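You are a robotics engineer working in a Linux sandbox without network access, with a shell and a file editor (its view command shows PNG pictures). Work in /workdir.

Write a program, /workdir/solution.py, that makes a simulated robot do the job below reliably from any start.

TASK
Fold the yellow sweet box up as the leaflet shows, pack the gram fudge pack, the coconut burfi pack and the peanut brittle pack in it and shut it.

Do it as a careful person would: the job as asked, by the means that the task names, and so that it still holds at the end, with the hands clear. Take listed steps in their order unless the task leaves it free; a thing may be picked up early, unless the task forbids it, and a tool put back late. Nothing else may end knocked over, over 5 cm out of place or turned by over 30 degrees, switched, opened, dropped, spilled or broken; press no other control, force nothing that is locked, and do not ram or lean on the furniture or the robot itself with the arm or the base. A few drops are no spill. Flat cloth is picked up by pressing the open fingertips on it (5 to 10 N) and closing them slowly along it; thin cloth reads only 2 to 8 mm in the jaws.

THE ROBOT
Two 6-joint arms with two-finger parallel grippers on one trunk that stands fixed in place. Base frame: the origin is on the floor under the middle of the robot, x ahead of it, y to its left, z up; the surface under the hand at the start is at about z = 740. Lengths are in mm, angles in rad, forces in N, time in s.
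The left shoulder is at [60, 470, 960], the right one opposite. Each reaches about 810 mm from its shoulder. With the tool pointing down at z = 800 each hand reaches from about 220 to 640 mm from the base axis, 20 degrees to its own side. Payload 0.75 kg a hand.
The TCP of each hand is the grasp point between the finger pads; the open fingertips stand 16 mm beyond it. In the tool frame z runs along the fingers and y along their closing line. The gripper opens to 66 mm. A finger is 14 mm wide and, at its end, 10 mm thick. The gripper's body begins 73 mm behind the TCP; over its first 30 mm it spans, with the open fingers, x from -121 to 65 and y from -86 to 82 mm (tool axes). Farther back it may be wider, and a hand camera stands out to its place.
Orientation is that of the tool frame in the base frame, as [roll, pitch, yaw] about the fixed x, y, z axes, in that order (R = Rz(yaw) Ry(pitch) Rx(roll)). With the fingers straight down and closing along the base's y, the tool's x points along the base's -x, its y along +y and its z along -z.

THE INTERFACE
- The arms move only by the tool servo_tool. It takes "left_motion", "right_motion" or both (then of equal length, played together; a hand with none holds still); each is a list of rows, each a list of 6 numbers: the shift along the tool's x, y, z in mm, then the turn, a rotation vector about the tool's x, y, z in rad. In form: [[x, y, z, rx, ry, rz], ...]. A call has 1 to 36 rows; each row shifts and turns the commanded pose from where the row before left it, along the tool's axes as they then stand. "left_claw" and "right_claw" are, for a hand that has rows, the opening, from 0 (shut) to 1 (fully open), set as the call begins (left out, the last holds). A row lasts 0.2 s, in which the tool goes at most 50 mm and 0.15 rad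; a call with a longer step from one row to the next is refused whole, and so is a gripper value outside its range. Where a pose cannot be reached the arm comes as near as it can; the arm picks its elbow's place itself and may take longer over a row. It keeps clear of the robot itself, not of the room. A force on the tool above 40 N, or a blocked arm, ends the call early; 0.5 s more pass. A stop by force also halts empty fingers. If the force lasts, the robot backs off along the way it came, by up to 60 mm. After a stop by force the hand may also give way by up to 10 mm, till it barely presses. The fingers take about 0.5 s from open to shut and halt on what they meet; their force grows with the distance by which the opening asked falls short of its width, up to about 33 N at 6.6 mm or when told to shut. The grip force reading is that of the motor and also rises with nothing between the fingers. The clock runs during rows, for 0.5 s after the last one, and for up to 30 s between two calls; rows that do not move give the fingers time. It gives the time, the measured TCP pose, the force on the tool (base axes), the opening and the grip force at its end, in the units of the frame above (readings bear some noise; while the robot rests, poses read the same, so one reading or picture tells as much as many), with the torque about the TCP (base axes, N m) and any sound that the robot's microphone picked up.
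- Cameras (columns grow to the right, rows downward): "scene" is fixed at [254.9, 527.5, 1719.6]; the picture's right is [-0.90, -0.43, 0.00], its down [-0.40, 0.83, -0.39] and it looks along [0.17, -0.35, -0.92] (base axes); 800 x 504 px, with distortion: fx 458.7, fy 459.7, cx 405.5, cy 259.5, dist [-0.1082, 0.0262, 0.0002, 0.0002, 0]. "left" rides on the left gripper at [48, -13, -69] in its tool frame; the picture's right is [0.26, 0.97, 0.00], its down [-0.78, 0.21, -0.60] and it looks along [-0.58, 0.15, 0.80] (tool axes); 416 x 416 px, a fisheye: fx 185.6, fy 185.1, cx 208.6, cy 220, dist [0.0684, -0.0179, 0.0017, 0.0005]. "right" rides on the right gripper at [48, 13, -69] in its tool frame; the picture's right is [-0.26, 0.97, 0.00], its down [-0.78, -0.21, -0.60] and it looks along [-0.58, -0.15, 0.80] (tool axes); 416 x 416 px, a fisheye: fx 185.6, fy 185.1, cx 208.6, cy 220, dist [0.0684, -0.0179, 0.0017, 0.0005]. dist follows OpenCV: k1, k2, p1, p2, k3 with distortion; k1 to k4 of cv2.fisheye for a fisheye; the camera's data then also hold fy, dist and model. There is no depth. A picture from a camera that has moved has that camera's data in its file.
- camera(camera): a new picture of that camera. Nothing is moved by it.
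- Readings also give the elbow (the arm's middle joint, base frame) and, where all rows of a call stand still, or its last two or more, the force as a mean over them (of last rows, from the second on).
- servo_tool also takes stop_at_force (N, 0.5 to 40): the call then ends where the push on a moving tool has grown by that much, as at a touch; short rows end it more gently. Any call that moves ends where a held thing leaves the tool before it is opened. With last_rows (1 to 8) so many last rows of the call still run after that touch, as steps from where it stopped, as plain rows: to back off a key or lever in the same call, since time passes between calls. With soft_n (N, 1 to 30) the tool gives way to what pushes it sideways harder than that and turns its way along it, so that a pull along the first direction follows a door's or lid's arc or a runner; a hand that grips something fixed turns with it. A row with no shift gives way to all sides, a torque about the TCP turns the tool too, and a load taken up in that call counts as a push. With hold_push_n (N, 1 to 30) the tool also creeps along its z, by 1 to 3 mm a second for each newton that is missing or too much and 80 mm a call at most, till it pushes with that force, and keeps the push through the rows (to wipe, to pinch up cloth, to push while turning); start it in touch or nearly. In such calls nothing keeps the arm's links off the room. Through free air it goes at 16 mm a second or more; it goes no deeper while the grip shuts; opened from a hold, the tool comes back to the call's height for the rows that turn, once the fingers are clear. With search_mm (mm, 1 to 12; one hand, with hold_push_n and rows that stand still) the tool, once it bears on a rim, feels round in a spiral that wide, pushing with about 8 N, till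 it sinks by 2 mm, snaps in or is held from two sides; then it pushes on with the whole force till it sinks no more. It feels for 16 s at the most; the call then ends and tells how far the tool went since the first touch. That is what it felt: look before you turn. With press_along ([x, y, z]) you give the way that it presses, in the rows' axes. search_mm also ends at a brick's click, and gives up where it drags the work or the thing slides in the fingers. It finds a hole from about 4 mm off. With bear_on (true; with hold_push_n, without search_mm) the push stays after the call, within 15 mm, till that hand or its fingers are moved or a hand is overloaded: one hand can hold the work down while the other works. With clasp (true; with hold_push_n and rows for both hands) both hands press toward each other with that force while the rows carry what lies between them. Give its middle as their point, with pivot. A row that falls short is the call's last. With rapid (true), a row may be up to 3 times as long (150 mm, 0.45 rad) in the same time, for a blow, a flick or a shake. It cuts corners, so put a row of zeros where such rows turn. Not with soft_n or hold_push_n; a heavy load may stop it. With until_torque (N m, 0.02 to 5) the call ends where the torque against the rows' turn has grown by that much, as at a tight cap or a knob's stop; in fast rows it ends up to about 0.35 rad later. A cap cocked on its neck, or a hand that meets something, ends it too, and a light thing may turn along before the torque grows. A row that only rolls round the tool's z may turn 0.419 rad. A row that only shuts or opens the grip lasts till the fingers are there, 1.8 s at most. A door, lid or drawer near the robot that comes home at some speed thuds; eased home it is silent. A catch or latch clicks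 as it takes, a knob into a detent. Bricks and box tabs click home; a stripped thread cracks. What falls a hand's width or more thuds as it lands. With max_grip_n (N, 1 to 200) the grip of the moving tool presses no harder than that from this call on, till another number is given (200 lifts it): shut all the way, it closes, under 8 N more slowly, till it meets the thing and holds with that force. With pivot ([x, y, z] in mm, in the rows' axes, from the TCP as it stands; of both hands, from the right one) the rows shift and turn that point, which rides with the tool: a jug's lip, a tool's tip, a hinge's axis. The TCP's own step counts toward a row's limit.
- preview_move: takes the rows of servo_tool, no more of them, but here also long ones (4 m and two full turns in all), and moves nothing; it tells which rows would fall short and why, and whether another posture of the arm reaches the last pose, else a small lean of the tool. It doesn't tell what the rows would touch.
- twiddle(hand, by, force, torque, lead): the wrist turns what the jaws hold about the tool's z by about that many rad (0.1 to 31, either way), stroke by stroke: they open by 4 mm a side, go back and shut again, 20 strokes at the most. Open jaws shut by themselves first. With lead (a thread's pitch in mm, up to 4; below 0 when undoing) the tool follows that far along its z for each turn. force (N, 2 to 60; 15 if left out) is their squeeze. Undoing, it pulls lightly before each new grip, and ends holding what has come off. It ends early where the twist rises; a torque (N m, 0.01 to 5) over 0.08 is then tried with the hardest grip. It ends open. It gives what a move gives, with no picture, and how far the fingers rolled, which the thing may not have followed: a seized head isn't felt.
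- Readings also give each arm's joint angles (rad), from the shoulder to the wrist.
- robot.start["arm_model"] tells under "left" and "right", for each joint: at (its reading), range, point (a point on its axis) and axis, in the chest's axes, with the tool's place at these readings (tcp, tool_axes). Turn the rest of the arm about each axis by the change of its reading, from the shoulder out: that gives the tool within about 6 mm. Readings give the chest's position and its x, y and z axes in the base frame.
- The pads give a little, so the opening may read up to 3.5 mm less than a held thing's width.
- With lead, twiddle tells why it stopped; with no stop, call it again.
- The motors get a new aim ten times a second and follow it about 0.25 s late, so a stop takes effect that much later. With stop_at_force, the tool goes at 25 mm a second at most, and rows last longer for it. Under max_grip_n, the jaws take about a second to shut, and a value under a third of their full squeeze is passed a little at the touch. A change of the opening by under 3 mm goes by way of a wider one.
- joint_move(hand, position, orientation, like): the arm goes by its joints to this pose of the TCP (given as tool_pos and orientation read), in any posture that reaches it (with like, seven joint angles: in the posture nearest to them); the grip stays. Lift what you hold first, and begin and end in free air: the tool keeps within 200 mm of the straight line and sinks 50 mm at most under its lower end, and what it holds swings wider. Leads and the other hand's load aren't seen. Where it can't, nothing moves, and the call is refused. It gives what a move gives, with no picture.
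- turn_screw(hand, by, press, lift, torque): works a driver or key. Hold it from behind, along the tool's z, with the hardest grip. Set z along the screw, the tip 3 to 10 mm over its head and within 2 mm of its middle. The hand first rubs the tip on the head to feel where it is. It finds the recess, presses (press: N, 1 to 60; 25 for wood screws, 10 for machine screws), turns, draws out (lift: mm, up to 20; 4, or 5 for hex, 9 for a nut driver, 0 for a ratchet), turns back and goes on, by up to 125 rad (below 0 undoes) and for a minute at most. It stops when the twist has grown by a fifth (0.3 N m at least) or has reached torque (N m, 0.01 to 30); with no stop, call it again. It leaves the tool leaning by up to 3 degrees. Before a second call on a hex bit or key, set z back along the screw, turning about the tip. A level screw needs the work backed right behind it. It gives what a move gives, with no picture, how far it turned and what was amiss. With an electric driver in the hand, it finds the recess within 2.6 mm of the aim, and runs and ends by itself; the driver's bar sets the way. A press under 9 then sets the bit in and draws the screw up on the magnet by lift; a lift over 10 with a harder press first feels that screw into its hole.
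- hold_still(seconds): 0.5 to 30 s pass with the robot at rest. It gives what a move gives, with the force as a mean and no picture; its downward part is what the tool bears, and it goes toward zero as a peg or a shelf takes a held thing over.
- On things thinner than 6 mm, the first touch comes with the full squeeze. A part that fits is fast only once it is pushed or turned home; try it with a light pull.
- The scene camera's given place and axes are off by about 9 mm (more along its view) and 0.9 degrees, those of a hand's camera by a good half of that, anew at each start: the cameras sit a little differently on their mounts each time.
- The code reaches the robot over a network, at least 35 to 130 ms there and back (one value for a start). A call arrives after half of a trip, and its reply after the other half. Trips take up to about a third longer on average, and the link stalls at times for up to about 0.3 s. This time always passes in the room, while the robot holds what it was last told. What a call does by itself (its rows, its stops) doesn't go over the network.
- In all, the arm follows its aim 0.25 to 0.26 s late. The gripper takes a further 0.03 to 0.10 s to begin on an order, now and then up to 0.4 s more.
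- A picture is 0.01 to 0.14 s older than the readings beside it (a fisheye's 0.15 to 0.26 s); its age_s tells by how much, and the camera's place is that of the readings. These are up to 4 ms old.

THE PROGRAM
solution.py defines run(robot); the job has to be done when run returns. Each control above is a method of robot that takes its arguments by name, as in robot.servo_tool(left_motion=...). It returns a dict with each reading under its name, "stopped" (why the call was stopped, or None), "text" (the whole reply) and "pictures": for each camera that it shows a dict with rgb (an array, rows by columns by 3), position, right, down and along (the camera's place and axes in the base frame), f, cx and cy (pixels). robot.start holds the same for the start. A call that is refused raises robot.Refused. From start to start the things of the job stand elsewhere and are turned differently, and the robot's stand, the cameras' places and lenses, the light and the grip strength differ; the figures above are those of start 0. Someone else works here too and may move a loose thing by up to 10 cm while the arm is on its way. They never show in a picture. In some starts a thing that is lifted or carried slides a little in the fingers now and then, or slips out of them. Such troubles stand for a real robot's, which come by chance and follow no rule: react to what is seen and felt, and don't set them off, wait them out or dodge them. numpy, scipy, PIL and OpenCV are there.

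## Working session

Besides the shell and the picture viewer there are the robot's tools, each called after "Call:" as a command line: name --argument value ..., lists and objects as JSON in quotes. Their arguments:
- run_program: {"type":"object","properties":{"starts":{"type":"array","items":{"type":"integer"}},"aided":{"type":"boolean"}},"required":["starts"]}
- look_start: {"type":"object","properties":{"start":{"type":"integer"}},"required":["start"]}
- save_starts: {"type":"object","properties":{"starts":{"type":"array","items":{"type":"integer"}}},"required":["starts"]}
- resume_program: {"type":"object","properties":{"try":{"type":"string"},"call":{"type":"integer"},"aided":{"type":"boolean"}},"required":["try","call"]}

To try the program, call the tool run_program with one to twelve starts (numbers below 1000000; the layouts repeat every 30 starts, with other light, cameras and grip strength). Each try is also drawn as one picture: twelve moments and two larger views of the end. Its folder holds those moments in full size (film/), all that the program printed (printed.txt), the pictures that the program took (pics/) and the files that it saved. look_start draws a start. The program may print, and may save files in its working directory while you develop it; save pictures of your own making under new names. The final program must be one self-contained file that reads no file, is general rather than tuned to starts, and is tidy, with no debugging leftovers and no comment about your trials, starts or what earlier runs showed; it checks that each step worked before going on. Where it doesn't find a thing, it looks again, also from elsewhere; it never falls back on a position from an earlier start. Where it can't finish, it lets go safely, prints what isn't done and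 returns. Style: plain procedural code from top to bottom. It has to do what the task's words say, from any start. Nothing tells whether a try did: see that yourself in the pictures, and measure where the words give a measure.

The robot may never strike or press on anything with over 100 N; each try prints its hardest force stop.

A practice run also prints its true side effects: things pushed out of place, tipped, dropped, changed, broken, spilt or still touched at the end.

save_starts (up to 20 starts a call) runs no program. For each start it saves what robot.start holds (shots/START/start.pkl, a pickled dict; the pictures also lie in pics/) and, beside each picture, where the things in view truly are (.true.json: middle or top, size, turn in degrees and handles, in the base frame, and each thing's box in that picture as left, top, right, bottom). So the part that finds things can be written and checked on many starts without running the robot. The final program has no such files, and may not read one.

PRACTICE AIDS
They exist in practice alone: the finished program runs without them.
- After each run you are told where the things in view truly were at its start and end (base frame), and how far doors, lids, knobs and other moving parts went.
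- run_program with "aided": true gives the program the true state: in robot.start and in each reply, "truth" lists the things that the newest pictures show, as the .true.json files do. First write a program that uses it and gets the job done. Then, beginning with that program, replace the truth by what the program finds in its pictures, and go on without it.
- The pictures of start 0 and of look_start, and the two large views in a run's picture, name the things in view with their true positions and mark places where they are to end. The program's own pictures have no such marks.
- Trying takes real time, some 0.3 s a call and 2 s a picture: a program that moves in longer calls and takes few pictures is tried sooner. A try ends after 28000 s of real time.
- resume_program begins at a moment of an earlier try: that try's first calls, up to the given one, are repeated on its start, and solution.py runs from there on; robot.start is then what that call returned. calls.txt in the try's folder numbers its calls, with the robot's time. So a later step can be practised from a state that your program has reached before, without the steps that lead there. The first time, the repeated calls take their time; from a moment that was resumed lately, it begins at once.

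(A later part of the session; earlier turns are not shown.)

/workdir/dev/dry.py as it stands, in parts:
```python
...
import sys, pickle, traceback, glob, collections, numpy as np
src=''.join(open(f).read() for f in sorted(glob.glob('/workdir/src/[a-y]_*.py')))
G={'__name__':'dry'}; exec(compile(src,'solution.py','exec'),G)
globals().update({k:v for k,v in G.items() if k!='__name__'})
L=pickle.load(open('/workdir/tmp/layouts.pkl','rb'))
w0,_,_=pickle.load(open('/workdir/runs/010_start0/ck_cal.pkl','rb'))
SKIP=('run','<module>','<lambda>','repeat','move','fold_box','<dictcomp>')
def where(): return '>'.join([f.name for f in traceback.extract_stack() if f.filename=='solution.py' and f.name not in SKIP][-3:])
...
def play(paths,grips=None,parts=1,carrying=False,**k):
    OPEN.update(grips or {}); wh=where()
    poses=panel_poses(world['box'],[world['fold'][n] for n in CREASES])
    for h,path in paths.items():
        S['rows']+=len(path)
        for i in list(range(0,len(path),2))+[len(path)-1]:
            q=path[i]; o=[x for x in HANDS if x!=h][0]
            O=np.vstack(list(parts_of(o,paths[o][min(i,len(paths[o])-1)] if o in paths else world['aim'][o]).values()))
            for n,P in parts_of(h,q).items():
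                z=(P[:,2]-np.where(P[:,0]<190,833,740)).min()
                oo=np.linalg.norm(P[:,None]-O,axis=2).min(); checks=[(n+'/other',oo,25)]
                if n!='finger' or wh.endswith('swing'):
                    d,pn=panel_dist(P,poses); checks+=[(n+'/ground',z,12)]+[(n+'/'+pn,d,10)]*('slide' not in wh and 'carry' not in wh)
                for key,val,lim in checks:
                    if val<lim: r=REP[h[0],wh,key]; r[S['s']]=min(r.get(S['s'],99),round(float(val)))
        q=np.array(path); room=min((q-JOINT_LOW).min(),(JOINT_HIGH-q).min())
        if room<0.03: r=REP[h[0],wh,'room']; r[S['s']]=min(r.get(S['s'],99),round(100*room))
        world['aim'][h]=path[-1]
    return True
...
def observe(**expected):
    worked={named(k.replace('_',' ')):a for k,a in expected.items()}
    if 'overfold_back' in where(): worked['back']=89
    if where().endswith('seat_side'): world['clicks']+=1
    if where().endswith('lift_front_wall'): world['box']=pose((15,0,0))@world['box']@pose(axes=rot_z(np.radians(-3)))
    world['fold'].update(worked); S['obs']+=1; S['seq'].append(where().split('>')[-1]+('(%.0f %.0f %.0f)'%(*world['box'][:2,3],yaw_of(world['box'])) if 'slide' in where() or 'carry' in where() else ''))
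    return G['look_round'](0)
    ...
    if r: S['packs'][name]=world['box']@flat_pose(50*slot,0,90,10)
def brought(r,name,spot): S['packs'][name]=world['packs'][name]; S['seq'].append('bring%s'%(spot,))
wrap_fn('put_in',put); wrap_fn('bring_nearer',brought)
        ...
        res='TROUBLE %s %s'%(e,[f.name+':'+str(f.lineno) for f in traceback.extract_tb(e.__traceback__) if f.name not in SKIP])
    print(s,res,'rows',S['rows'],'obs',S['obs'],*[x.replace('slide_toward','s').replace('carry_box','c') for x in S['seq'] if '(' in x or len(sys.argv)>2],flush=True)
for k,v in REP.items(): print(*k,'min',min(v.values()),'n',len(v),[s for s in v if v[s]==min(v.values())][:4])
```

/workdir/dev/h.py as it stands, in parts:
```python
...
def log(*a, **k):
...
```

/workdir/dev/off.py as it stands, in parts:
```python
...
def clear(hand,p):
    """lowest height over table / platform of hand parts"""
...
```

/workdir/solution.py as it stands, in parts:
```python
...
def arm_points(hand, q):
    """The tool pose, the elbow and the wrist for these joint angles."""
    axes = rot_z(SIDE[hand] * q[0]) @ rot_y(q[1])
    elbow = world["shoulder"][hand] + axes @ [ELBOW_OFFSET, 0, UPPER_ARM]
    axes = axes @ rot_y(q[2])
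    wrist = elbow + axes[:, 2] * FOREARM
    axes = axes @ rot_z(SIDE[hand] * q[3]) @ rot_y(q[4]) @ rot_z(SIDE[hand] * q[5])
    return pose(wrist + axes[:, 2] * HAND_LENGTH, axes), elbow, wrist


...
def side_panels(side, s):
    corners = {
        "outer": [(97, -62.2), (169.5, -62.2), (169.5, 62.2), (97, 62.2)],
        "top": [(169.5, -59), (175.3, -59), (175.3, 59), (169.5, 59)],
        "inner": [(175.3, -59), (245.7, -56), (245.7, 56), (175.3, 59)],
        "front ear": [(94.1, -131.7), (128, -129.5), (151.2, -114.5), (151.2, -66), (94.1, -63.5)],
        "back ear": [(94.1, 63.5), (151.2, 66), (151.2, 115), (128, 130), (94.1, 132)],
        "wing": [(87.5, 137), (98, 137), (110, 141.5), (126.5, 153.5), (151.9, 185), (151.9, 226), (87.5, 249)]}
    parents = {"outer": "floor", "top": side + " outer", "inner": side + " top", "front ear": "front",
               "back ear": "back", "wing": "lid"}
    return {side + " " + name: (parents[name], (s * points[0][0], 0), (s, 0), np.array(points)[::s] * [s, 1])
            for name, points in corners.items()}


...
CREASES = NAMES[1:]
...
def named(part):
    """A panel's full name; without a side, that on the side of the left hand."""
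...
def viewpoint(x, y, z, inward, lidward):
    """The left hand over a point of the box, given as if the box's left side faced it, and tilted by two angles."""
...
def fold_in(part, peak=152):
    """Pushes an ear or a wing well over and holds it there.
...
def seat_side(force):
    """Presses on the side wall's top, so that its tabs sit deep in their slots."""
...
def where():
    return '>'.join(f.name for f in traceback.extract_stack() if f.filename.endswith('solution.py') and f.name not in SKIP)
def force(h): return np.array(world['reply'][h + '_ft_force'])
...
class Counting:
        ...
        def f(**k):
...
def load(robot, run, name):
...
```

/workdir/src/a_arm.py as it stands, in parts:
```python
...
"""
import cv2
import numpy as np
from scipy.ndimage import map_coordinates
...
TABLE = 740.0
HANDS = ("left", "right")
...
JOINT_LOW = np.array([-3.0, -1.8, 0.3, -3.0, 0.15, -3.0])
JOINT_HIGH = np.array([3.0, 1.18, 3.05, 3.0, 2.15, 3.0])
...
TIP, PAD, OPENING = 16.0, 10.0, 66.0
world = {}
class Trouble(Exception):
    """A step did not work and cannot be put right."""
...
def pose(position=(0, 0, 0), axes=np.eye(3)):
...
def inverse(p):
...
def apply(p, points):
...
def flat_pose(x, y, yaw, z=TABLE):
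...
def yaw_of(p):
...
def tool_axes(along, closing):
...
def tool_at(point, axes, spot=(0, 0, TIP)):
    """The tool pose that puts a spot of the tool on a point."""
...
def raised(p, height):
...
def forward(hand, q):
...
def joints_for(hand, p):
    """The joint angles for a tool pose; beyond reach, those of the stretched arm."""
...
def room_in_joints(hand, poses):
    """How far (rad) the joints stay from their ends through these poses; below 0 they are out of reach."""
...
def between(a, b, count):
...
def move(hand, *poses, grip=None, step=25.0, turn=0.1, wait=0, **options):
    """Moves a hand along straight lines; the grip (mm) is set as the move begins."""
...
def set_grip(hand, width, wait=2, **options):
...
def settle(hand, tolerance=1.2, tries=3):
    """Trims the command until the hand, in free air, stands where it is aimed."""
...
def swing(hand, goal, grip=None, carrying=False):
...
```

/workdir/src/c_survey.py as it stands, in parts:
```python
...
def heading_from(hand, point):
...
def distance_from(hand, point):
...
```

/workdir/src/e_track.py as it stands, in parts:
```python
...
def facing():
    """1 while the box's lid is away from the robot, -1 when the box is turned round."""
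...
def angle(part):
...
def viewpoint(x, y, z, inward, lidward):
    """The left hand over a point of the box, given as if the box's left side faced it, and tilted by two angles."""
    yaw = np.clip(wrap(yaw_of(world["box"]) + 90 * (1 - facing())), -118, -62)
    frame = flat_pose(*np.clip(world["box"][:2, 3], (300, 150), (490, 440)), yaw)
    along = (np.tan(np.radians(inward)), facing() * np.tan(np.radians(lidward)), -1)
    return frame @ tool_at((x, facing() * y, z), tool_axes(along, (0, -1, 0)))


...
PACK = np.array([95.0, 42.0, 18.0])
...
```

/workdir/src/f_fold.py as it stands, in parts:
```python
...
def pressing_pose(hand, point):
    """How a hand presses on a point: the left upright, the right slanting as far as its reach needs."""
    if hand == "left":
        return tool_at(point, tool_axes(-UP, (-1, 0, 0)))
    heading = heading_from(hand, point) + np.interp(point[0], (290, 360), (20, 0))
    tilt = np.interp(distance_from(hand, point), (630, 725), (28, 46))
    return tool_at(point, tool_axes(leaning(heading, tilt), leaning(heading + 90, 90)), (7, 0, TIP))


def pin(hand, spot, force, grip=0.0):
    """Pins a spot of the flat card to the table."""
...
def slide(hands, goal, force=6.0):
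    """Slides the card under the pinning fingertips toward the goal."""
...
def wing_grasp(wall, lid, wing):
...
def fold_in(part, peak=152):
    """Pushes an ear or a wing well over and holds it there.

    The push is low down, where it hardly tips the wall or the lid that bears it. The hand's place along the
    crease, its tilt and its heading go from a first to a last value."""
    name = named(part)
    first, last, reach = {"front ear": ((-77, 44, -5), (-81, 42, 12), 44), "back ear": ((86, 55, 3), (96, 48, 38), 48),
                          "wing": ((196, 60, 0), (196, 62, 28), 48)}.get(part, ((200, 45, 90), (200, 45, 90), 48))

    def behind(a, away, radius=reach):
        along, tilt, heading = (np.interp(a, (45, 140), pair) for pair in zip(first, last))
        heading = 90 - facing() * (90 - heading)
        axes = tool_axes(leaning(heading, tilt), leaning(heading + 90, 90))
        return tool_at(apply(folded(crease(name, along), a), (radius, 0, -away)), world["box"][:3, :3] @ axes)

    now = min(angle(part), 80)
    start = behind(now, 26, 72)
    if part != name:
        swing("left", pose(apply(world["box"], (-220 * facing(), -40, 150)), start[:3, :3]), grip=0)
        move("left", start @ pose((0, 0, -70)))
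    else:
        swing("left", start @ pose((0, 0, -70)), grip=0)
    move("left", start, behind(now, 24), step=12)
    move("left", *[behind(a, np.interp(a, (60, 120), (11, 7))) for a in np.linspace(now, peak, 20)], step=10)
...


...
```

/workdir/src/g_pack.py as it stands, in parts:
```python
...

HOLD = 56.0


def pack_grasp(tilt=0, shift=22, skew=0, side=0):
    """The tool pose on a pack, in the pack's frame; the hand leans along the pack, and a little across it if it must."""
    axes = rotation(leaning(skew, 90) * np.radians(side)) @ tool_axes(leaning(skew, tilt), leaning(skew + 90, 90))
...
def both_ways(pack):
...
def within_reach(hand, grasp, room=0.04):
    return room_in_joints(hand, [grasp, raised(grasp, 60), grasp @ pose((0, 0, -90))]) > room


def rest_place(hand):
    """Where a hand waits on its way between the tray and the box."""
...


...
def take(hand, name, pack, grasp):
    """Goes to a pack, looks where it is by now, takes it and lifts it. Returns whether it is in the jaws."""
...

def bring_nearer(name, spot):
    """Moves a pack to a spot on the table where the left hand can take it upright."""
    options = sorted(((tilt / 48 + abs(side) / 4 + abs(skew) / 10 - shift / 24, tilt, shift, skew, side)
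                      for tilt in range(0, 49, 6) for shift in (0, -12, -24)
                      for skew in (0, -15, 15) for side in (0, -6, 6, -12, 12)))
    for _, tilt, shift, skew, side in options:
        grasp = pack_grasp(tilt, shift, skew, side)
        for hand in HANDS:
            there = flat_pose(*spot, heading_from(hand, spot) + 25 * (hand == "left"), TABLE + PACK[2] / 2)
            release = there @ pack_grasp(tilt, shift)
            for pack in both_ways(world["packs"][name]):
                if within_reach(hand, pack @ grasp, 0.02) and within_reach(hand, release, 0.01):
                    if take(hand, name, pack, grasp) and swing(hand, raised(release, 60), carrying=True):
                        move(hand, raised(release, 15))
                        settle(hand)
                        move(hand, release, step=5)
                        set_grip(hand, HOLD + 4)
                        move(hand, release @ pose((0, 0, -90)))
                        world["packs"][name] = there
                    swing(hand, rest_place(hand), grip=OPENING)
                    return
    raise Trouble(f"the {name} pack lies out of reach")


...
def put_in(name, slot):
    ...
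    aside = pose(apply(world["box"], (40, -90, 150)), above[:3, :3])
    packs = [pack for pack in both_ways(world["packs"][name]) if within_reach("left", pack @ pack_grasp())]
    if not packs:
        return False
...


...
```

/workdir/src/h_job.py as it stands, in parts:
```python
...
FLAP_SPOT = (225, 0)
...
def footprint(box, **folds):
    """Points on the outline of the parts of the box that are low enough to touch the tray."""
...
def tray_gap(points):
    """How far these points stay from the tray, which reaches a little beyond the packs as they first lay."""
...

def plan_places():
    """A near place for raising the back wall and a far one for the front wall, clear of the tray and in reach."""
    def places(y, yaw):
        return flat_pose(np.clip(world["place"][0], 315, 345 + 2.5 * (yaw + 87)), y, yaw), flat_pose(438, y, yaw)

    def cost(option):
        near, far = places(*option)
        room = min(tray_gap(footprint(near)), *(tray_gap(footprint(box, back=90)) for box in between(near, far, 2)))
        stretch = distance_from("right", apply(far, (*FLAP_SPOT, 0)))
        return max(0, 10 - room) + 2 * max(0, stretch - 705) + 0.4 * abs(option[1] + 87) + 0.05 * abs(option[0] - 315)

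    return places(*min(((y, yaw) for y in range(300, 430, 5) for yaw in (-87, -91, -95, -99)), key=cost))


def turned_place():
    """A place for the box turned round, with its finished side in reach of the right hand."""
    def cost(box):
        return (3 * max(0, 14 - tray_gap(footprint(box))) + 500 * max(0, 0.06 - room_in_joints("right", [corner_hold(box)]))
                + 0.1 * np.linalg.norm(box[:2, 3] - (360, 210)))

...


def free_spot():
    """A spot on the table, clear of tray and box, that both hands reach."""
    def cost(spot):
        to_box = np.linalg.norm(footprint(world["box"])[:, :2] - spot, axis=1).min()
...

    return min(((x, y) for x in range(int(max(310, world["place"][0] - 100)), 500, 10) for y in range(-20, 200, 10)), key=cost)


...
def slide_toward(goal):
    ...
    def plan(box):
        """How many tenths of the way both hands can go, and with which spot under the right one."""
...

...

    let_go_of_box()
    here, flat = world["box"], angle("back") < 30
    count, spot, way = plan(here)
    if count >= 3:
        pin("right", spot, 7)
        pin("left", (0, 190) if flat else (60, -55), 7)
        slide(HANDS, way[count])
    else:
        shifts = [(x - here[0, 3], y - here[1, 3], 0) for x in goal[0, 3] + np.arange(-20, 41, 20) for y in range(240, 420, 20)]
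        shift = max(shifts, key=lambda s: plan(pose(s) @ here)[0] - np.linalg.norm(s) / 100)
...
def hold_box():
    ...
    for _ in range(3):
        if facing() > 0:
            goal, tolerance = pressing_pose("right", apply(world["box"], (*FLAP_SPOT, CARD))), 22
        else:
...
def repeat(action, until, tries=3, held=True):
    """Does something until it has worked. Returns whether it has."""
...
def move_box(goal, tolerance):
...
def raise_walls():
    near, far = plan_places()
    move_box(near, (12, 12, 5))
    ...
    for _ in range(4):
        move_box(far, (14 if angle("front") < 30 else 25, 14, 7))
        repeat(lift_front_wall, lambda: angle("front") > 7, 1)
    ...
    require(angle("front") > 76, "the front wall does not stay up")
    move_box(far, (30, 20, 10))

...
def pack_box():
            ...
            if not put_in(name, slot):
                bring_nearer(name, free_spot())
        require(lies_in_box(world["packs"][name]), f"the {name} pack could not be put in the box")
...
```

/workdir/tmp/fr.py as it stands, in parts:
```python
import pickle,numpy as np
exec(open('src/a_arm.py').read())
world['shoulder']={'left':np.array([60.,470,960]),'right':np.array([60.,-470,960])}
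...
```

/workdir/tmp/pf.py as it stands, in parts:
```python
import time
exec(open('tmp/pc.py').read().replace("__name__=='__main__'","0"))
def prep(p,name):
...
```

```bash
cd /workdir; python3 - <<'EOF'
import re
def sub(f,a,b):
    s=open(f).read(); assert s.count(a)==1,(f,a,s.count(a)); open(f,'w').write(s.replace(a,b))
sub('src/e_track.py','''    return frame @ tool_at((x, facing() * y, z), tool_axes(along, (0, -1, 0)))
''','''    q = joints_for("left", frame @ tool_at((x, facing() * y, z), tool_axes(along, (0, -1, 0))))
    q[5] += 2 * np.pi * (q[5] < -2)
    return forward("left", np.clip(q, JOINT_LOW + 0.12, JOINT_HIGH - 0.12))
''')
sub('src/h_job.py','''    here, flat = world["box"], angle("back") < 30
    count, spot, way = plan(here)
    if count >= 3:
        pin("right", spot, 7)
        pin("left", (0, 190) if flat else (60, -55), 7)
        slide(HANDS, way[count])
''','''    here, flat = world["box"], angle("back") < 30
    count, spot, way = plan(here)
    left_spot = (0, 190) if flat else (-200, 10)
    if count >= 3:
        pin("right", spot, 7)
        pin("left", left_spot, 7)
        slide(HANDS, way[count])
''')
sub('src/h_job.py','''        pin("left", (0, 190) if flat else (60, -55), 7)
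''','''        pin("left", left_spot, 7)
''')
sub('src/h_job.py','''    """A near place for raising the back wall and a far one for the front wall, clear of the tray and in reach."""
    def places(y, yaw):
        return flat_pose(np.clip(world["place"][0], 315, 345 + 2.5 * (yaw + 87)), y, yaw), flat_pose(438, y, yaw)

    def cost(option):
        near, far = places(*option)
''','''    """The places for raising the back wall, the front wall and the first side, clear of the tray and in reach."""
    def places(y, yaw):
        near = np.clip(world["place"][0], 315, 345 + 2.5 * (yaw + 87))
        return [flat_pose(x, y, yaw) for x in (near, 440 - (yaw + 87), 405)]

    def cost(option):
        near, far, _ = places(*option)
''')
sub('src/h_job.py','near, far = plan_places()','near, far, middle = plan_places()')
sub('src/h_job.py','(14 if angle("front") < 30 else 25, 14, 7)','(10 if angle("front") < 30 else 25, 14, 7)')
sub('src/h_job.py','move_box(far, (30, 20, 10))','move_box(middle, (20, 20, 10))')
sub('src/h_job.py','''def free_spot():
    """A spot on the table, clear of tray and box, that both hands reach."""
''','''def free_spots():
    """Spots on the table, clear of tray and box, that both hands reach; the best come first."""
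''')
sub('src/h_job.py','''    return min(((x, y) for x in range(int(max(310, world["place"][0] - 100)), 500, 10) for y in range(-20, 200, 10)), key=cost)
''','''    xs = range(int(max(320, world["place"][0] - 100)), 500, 20)
    return sorted(((x, y) for x in xs for y in range(-20, 200, 20)), key=cost)[:4]
''')
sub('src/h_job.py','free_spot())','free_spots())')
sub('src/g_pack.py','''    return room_in_joints(hand, [grasp, raised(grasp, 60), grasp @ pose((0, 0, -90))]) > room
''','''    """Whether a hand can come to a grasp and leave it, with its body clear of the robot's platform."""
    way = [grasp, raised(grasp, 60), grasp @ pose((0, 0, -90))]
    body = np.vstack([apply(p, HAND_BODY) for p in way])
    return room_in_joints(hand, way) > room and np.all((body[:, 0] > PLATFORM_EDGE) | (body[:, 2] > PLATFORM_TOP))
''')
sub('src/g_pack.py','''HOLD = 56.0
''','''HOLD = 56.0
PLATFORM_EDGE, PLATFORM_TOP = 202.0, 845.0
HAND_BODY = np.array([(x, s * y, z) for s in (-1, 1) for x, y, z in (
    (20, 86, -73), (-20, 86, -73), (65, 30, -70), (65, 30, -105), (-121, 25, -75), (-121, 25, -130), (30, 35, -200))])
''')
sub('src/g_pack.py','''def bring_nearer(name, spot):
    """Moves a pack to a spot on the table where the left hand can take it upright."""
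    options = sorted(((tilt / 48 + abs(side) / 4 + abs(skew) / 10 - shift / 24, tilt, shift, skew, side)
                      for tilt in range(0, 49, 6) for shift in (0, -12, -24)
                      for skew in (0, -15, 15) for side in (0, -6, 6, -12, 12)))
    for _, tilt, shift, skew, side in options:
        grasp = pack_grasp(tilt, shift, skew, side)
        for hand in HANDS:
            there = flat_pose(*spot, heading_from(hand, spot) + 25 * (hand == "left"), TABLE + PACK[2] / 2)
            release = there @ pack_grasp(tilt, shift)
            for pack in both_ways(world["packs"][name]):
                if within_reach(hand, pack @ grasp, 0.02) and within_reach(hand, release, 0.01):
                    if take(hand, name, pack, grasp) and swing(hand, raised(release, 60), carrying=True):
                        move(hand, raised(release, 15))
                        settle(hand)
                        move(hand, release, step=5)
                        set_grip(hand, HOLD + 4)
                        move(hand, release @ pose((0, 0, -90)))
                        world["packs"][name] = there
                    swing(hand, rest_place(hand), grip=OPENING)
                    return
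    raise Trouble(f"the {name} pack lies out of reach")
''','''def plan_handover(name, spots):
    """The hand and the least slanted grasp that can take a pack to a spot where the left hand can take it upright."""
    options = sorted(((tilt / 48 + abs(side) / 4 + abs(skew) / 10 - shift / 24, tilt, shift, skew, side)
                      for tilt in range(0, 49, 6) for shift in (0, -12, -24)
                      for skew in (0, -15, 15) for side in (0, -6, 6, -12, 12)))
    for (_, tilt, shift, skew, side), hand, pack in product(options, HANDS, both_ways(world["packs"][name])):
        grasp, level = pack_grasp(tilt, shift, skew, side), pack_grasp(tilt, shift)
        for spot, turn in product(spots, (0, 25)) if within_reach(hand, pack @ grasp, 0.02) else ():
            there = flat_pose(*spot, heading_from(hand, spot) + turn, TABLE + PACK[2] / 2)
            if within_reach(hand, there @ level, 0.02) and upright_ways(there):
                return hand, pack, grasp, there, there @ level
    raise Trouble(f"the {name} pack lies out of reach")


def bring_nearer(name, spots):
    hand, pack, grasp, there, release = plan_handover(name, spots)
    if take(hand, name, pack, grasp) and swing(hand, raised(release, 60), carrying=True):
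        move(hand, raised(release, 15))
        settle(hand)
        move(hand, release, step=5)
        set_grip(hand, HOLD + 4)
        move(hand, release @ pose((0, 0, -90)))
        world["packs"][name] = there
    swing(hand, rest_place(hand), grip=OPENING)
''')
sub('src/g_pack.py','''    packs = [pack for pack in both_ways(world["packs"][name]) if within_reach("left", pack @ pack_grasp())]
''','''    packs = upright_ways(world["packs"][name])
''')
sub('src/g_pack.py','''def rest_place(hand):''','''def upright_ways(pack):
    """The ways round in which the left hand can take a pack upright."""
    return [way for way in both_ways(pack) if within_reach("left", way @ pack_grasp())]


def rest_place(hand):''')
sub('src/a_arm.py','import cv2\n','from itertools import product\n\nimport cv2\n')
sub('dev/dry.py',"S['seq'].append('bring%s'%(spot,))","S['seq'].append('b(%.0f %.0f)'%tuple(world['packs'][name][:2,3]))")
sub('dev/dry.py',"z=(P[:,2]-np.where(P[:,0]<190,833,740)).min()","on=np.any([np.all(np.abs(apply(inverse(k),P)[:,:2])<(60,35),1) for k in S['packs'].values()],0) if n!='finger' or 'take' not in wh else 0\n                z=(P[:,2]-np.where(P[:,0]<190,833,740+22*on)).min()")
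sub('dev/dry.py',"    world['fold'].update(worked);","    if len(sys.argv)>2 and sys.argv[2]=='n':\n        if where().endswith('fold_in') and facing()>0 and 'left front ear' in worked: worked.update(back=79,front=84)\n        if where().endswith('carry_box') and facing()>0: worked.update({'left wing':80,'right wing':80})\n    world['fold'].update(worked);")
sub('dev/dry.py',"or len(sys.argv)>2]","or sys.argv[2:]==['v']]")
EOF
cat > dev/dryall <<'EOF'
#!/bin/bash
cd /workdir; export OMP_NUM_THREADS=1 OPENBLAS_NUM_THREADS=1
python3 dev/dry.py ${1:-$(seq -s, 1 15)} $3 > tmp/d1.txt 2>&1 &  python3 dev/dry.py ${2:-$(seq -s, 16 29)} $3 > tmp/d2.txt 2>&1; wait
cat tmp/d1.txt tmp/d2.txt | grep -vFf tmp/d0.txt | sed 's/c(360 210 65) c(400 340 -65)//; s/rows [0-9]* obs [0-9]*//' | cut -c1-250
EOF
chmod +x dev/dryall; time dev/dryall 1,3,4,6,10,13,14,17 18,20,21,25,26,28,29 n
```

```text
1 TROUBLE the left arm cannot reach where it is needed ['fold_side:1768', 'nudge_back_wall:1197', 'lead_back_wall:1173', 'joint_path:231']  s(355 340 -59) s(327 354 -87) s(315 360 -99) s(438 360 -99) s(452 360 -99) s(405 360 -99)
3 TROUBLE the left arm cannot reach where it is needed ['fold_side:1776', 'roll_side:1358', 'joint_path:231']  s(371 300 -124) s(339 324 -94) s(331 330 -87) s(440 330 -87) s(405 330 -87)
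4 TROUBLE the left arm cannot reach where it is needed ['fold_side:1768', 'nudge_back_wall:1197', 'lead_back_wall:1173', 'joint_path:231']  s(315 360 -99) s(438 360 -99) s(452 360 -99) s(405 360 -99)
6 TROUBLE the left arm cannot reach where it is needed ['fold_side:1776', 'roll_side:1358', 'joint_path:231']  s(345 315 -87) s(440 315 -87) s(405 315 -87)
10 TROUBLE the left arm cannot reach where it is needed ['fold_side:1776', 'roll_side:1358', 'joint_path:231']  s(315 330 -87) s(440 330 -87) s(405 330 -87)
13 TROUBLE the left arm cannot reach where it is needed ['fold_side:1768', 'nudge_back_wall:1197', 'lead_back_wall:1173', 'joint_path:231']  s(315 360 -99) s(438 360 -99) s(452 360 -99) s(405 360 -99)
14 TROUBLE the left arm cannot reach where it is needed ['fold_side:1776', 'roll_side:1358', 'joint_path:231']  s(374 307 -78) s(345 315 -87) s(440 315 -87) s(405 315 -87)
17 TROUBLE the left arm cannot reach where it is needed ['fold_side:1776', 'roll_side:1358', 'joint_path:231']  s(315 340 -87) s(428 340 -87) s(440 340 -87) s(405 340 -87)
r slide_toward>pin>set_down fish/ground min -2 n 2 [10]
r slide_toward>pin>set_down room min 0 n 4 [3, 10]
r move_box>slide_toward>slide fish/ground min -2 n 2 [17]
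r move_box>slide_toward>slide room min 0 n 6 [3, 10, 17]
r hold_box>pin>set_down fish/ground min 4 n 2 [1]
l fold_side>roll_side room min 1 n 3 [3, 10]
r  room min 0 n 1 [17]
18 TROUBLE the left arm cannot reach where it is needed ['fold_side:1776', 'roll_side:1358', 'joint_path:231']  s(379 307 -78) s(345 315 -87) s(440 315 -87) s(405 315 -87)
20 TROUBLE the left arm cannot reach where it is needed ['fold_side:1776', 'roll_side:1358', 'joint_path:231']  s(345 315 -87) s(440 315 -87) s(405 315 -87)
21 TROUBLE the left arm cannot reach where it is needed ['fold_side:1776', 'roll_side:1358', 'joint_path:231']  s(293 323 -100) s(315 320 -100) s(315 325 -87) s(440 325 -87) s(405 325 -87)
25 TROUBLE the left arm cannot reach where it is needed ['fold_side:1776', 'roll_side:1358', 'joint_path:231']  s(385 340 -116) s(345 325 -87) s(440 325 -87) s(405 325 -87)
26 TROUBLE the left arm cannot reach where it is needed ['fold_side:1776', 'roll_side:1358', 'joint_path:231']  s(345 315 -87) s(440 315 -87) s(405 315 -87)
28 TROUBLE the left arm cannot reach where it is needed ['fold_side:1776', 'roll_side:1358', 'joint_path:231']  s(342 315 -87) s(440 315 -87) s(405 315 -87)
29 TROUBLE the left arm cannot reach where it is needed ['fold_side:1776', 'roll_side:1358', 'joint_path:231']  s(345 315 -87) s(440 315 -87) s(405 315 -87)
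r slide_toward>pin>set_down room min 2 n 4 [21, 25]
r move_box>slide_toward>slide room min 1 n 2 [21]
r move_box>slide_toward>slide fish/ground min 0 n 2 [21, 25]
r hold_box>pin>set_down fish/ground min 9 n 2 [21, 25]
r slide_toward>pin>set_down fish/ground min 0 n 2 [21, 25]
l fold_side>roll_side room min 1 n 2 [21, 25]
real	1m36.656s
user	3m3.771s
sys	0m1.075s
```

```bash
cd /workdir; cat > dev/rmap.py <<'EOF'
"""reach map of operations: rmap.py"""
import sys, pickle, glob, numpy as np
src=''.join(open(f).read() for f in sorted(glob.glob('/workdir/src/[a-y]_*.py')))
G={'__name__':'dry'}; exec(compile(src,'solution.py','exec'),G)
globals().update({k:v for k,v in G.items() if k!='__name__'})
w0,_,_=pickle.load(open('/workdir/runs/010_start0/ck_cal.pkl','rb'))
R=[]
def note_(hand,poses):
    for p in poses:
        q=joints_for(hand,p); m=np.r_[q-JOINT_LOW,JOINT_HIGH-q]; R.append((m.min(),'%d%s'%(m.argmin()%6,'lh'[m.argmin()//6])))
        P=apply(p,HAND_BODY)
        if np.any((P[:,0]<192)&(P[:,2]<836)): R.append((-0.99,'pf'))
        world['aim'][hand]=q; world['last']=p
nop=lambda *a,**k:1
G.update(move=lambda h,*p,**k:note_(h,p) or True,swing=lambda h,p,**k:note_(h,[p]) or True,aimed_pose=lambda h:world['last'],true_pose=lambda h:world['last'],observe=nop,settle=nop,press=nop,pause=nop,gap=lambda h:2)
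world.update(mount=w0['mount'],shoulder=w0['shoulder'],offset={h:np.zeros(6) for h in HANDS},push={},aim={},pinned={})
def room(op,box,**f):
    world['box']=box; world['fold']=dict.fromkeys(CREASES,0.0); world['fold'].update({named(k.replace('_',' ')):v for k,v in f.items()}); R.clear(); world['last']=viewpoint(-85,-75,200,0,15); op(); return min(R)
W=dict(back=89,front=90)
OPS={'bear':(lambda:fold_in('back ear'),dict(W,back_ear=-30)),'fear':(lambda:fold_in('front ear'),dict(W,front_ear=-20)),'nudge':(nudge_back_wall,dict(W,back=80)),'flap':(lift_flap,W),'curl':(curl_flap,dict(W,inner=30)),
 'top':(crease_wall_top,dict(W,outer=45,inner=37)),'roll':(roll_side,dict(W,outer=51,top=38,inner=38)),'seat':(lambda:seat_side(22),W),'wing':(lambda:fold_in('wing',155),W)}
def table(ops,xs,ys,yaws):
    for yaw in yaws:
        for y in ys:
            row=[]
            for x in xs:
                r=sorted((*room(OPS[k][0],flat_pose(x,y,yaw),**OPS[k][1]),k) for k in ops)
                row.append(('%3.0f '%(100*r[0][0])+','.join(k+j for v,j,k in r if v<0.04)).ljust(24))
            print(yaw,y,*row)
if __name__=='__main__':
    print('x',(410,425,440,455,470)); table([k for k in OPS if k!='nudge'],(410,425,440,455,470),(315,340,365),(-80,-87,-93,-99))
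    print('x',(330,345,360,375,390)); table([k for k in OPS if k!='nudge'],(330,345,360,375,390),(200,240,280),(58,65,72))
    print('nudge'); table(['nudge'],(410,425,440,455,470),(315,365),(-87,-99))
EOF
python3 dev/rmap.py
```

```text
x (410, 425, 440, 455, 470)
-80 315 -99 fearpf,roll4l         -2 roll4l                 0 roll4l                 3 roll4l                 5                     
-80 340 -99 fearpf,roll4l         -1 roll4l                 1 roll4l                 3 roll4l                 6                     
-80 365 -99 fearpf,roll4l          1 roll4l                 3 roll4l                 5                        7                     
-87 315   0 roll4l                 3 roll4l                 5                        7                       10                     
-87 340  -0 roll4l                 1 roll4l                 3 roll4l                 5                        8                     
-87 365  -4 roll4l                -2 roll4l                 1 roll4l                 3 roll4l                 6                     
-93 315  -0 roll4l                 2 roll4l                 4 roll4l                 6                        4                     
-93 340  -3 roll4l                -1 roll4l                 1 roll4l                 4 roll4l                -2 bear1h              
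-93 365  -6 roll4l                -3 roll4l                -0 roll4l                -0 bear1h,roll4l        -11 bear1h,wing1h       
-99 315  -2 roll4l                 0 roll4l                 3 roll4l,bear1h         -7 bear1h               -25 bear1h,wing2l       
-99 340  -4 roll4l                -1 roll4l                -3 bear1h,roll4l        -19 bear1h,wing2l        -25 bear1h,wing2l       
-99 365  -4 roll4l                -2 roll4l,bear1h        -12 bear1h,wing1h,roll4l -25 bear1h,wing2l        -29 bear1h,wing2l       
x (330, 345, 360, 375, 390)
58 200  16                       19                       15                        9                       -0 fear1h              
58 240  14                       14                       11                        7                       -0 fear1h,wing4h       
58 280  11                        8                        4                        1 wing4h                -4 wing4h,fear1h       
65 200  12                       15                       18                       20                       15                     
65 240  10                       13                       16                       19                       15                     
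65 280   9                       12                       14                       13                       10                     
72 200   5                        9                       12                       15                       19                     
72 240   5                        8                       12                       15                       18                     
72 280   6                        8                       11                       14                       17                     
nudge
-87 315  41                       37                       33                       29                       25                     
-87 365  33                       30                       25                       21                       15                     
-99 315  22                       16                       10                        1 nudge1h              -14 nudge1h             
-99 365  13                        6                       -4 nudge1h              -22 nudge1h              -23 nudge1h             
```

```bash
cd /workdir; cat > dev/ed.py <<'EOF'
def sub(f,a,b):
    f='/workdir/'+f; s=open(f).read(); assert s.count(a)==1,(f,a,s.count(a)); open(f,'w').write(s.replace(a,b))
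EOF
python3 - <<'EOF'
exec(open('dev/ed.py').read())
sub('src/f_fold.py','(630, 725), (28, 46)','(630, 712), (28, 44)')
sub('src/h_job.py','(near, 440 - (yaw + 87), 405)','(near, 440 - (yaw + 87), 460)')
sub('src/h_job.py','near, far, middle = plan_places()','near, far, farther = plan_places()')
sub('src/h_job.py','move_box(middle, (20, 20, 10))','move_box(farther, (14, 14, 7))')
sub('src/h_job.py','return max(0, 10 - room) + 2','return 3 * max(0, 8 - room) + 2')
sub('src/f_fold.py','''    def behind(a, away, radius=reach):
        along, tilt, heading = (np.interp(a, (45, 140), pair) for pair in zip(first, last))
        heading = 90 - facing() * (90 - heading)
''','''    def behind(a, away, radius=reach):
        along, tilt, heading = (np.interp(a, (45, 140), pair) for pair in zip(first, last))
        heading = 90 - facing() * (90 - max(heading, least))
''')
sub('src/f_fold.py','''    now = min(angle(part), 80)
    start = behind(now, 26, 72)
''','''    now = min(angle(part), 80)
    for least in range(first[2], first[2] + 30, 4):
        start = behind(now, 26, 72)
        if room_in_joints("left", [start, start @ pose((0, 0, -70))]) > 0.05:
            break
''')
sub('src/h_job.py','''    if facing() > 0:
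        repeat(nudge_back_wall''','''    if facing() > 0 and within_reach("left", wing_grasp(98, 0, angle("wing"))):
        repeat(nudge_back_wall''')
EOF
cat > tmp/t1.py <<'EOF'
__name__='x'
exec(open('dev/rmap.py').read())
print('x',(445,460,475,485)); table([k for k in OPS if k!='nudge'],(445,460,475,485),(305,335,370),(-82,-90,-98,-105))
EOF
python3 tmp/t1.py;  dev/dryall 1,3,4,6,10,13,14,17 18,20,21,25,26,28,29 n
```

```text
x (445, 460, 475, 485)
-82 305   2 roll4l                 5                        7                        9                     
-82 335   3 roll4l                 5                        8                       10                     
-82 370   3 roll4l                 5                        8                        9                     
-90 305   7                        9                        9                        6                     
-90 335   3 roll4l                 6                        6                        7                     
-90 370   0 roll4l                 3 roll4l                 5                        7                     
-98 305   4                        5                        9                        5                     
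-98 335   2 roll4l                 5                        6                        7                     
-98 370   2 roll4l                 5                        6                        6                     
-105 305   5                        7                        6                        7                     
-105 335   5                        8                        8                        9                     
-105 370   6                        9                        9                        5                     
1 TROUBLE the lid does not stay shut ['shut_box:1824']  s(355 340 -59) s(327 358 -87) s(315 365 -99) s(425 365 -99) s(452 365 -99) c(335 230 65) c(400 340 -65) b(480 80) b(480 80)
3 ok  s(371 300 -124) s(339 320 -94) s(331 325 -87) s(440 325 -87)  b(320 60) b(320 60) b(320 60)
4 TROUBLE the lid does not stay shut ['shut_box:1824']  s(315 375 -99) s(411 375 -99) s(452 375 -99)  b(320 60) b(320 60)
6 ok  s(345 315 -87) s(440 315 -87)  b(322 60) b(322 60) b(322 60)
10 TROUBLE the box could not be slid to where the hands reach it ['raise_walls:1755', 'move_box:1734', 'require:1729']  s(315 405 -99) s(356 405 -99) s(432 400 -99) s(432 400 -99) s(432 400 -99) s(432 400 -99)
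13 TROUBLE the lid does not stay shut ['shut_box:1824']  s(315 360 -99) s(438 360 -99) s(452 360 -99)  b(320 80) b(320 80)
14 ok  s(374 307 -78) s(345 315 -87) s(440 315 -87)  b(342 60) b(342 60) b(342 60)
17 TROUBLE the left arm cannot reach where it is needed ['fold_side:1771', 'nudge_back_wall:1197', 'lead_back_wall:1173', 'joint_path:231']  s(315 340 -87) s(415 340 -87) s(440 340 -87)
r slide_toward>pin>set_down fish/ground min 1 n 1 [1]
r slide_toward>pin>set_down room min 0 n 2 [6]
r move_box>slide_toward>slide fish/ground min 1 n 2 [1, 17]
r move_box>slide_toward>slide room min 0 n 6 [10]
r hold_box>pin>set_down fish/ground min 2 n 2 [1]
l fold_side>fold_in fish/ground min 10 n 3 [1, 4, 13]
l fold_side>nudge_back_wall>lead_back_wall room min 2 n 1 [3]
r hold_box>pin>set_down room min 2 n 1 [4]
r pack_box>bring_nearer>take room min 3 n 1 [4]
r bring_nearer>take>set_grip room min 3 n 1 [4]
r  room min 0 n 1 [17]
18 ok  s(379 307 -78) s(345 315 -87) s(440 315 -87)  b(358 80) b(358 80) b(358 80)
20 ok  s(345 315 -87) s(440 315 -87)  b(320 60) b(320 60) b(320 60)
21 ok  s(293 321 -100) s(315 320 -100) s(315 320 -87) s(440 320 -87)  b(320 100) b(320 120)
25 ok  s(385 340 -116) s(345 320 -87) s(440 320 -87)  b(340 120) b(320 120)
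26 ok  s(345 315 -87) s(440 315 -87)  b(320 60) b(320 60) b(340 60)
28 ok  s(342 315 -87) s(440 315 -87)  b(340 60) b(320 60) b(320 60)
29 ok  s(345 315 -87) s(440 315 -87)  b(340 60) b(320 60) b(320 60)
r slide_toward>pin>set_down room min 3 n 2 [18, 29]
r move_box>slide_toward>slide room min 1 n 1 [21]
r move_box>slide_toward>slide fish/ground min 1 n 2 [21, 25]
r hold_box>pin>set_down fish/ground min 9 n 2 [21, 25]
l pack_box>bring_nearer>take room min 3 n 2 [25, 29]
l bring_nearer>take>set_grip room min 3 n 2 [25, 29]
l pack_box>bring_nearer fish/ground min -6 n 3 [26, 28]
```

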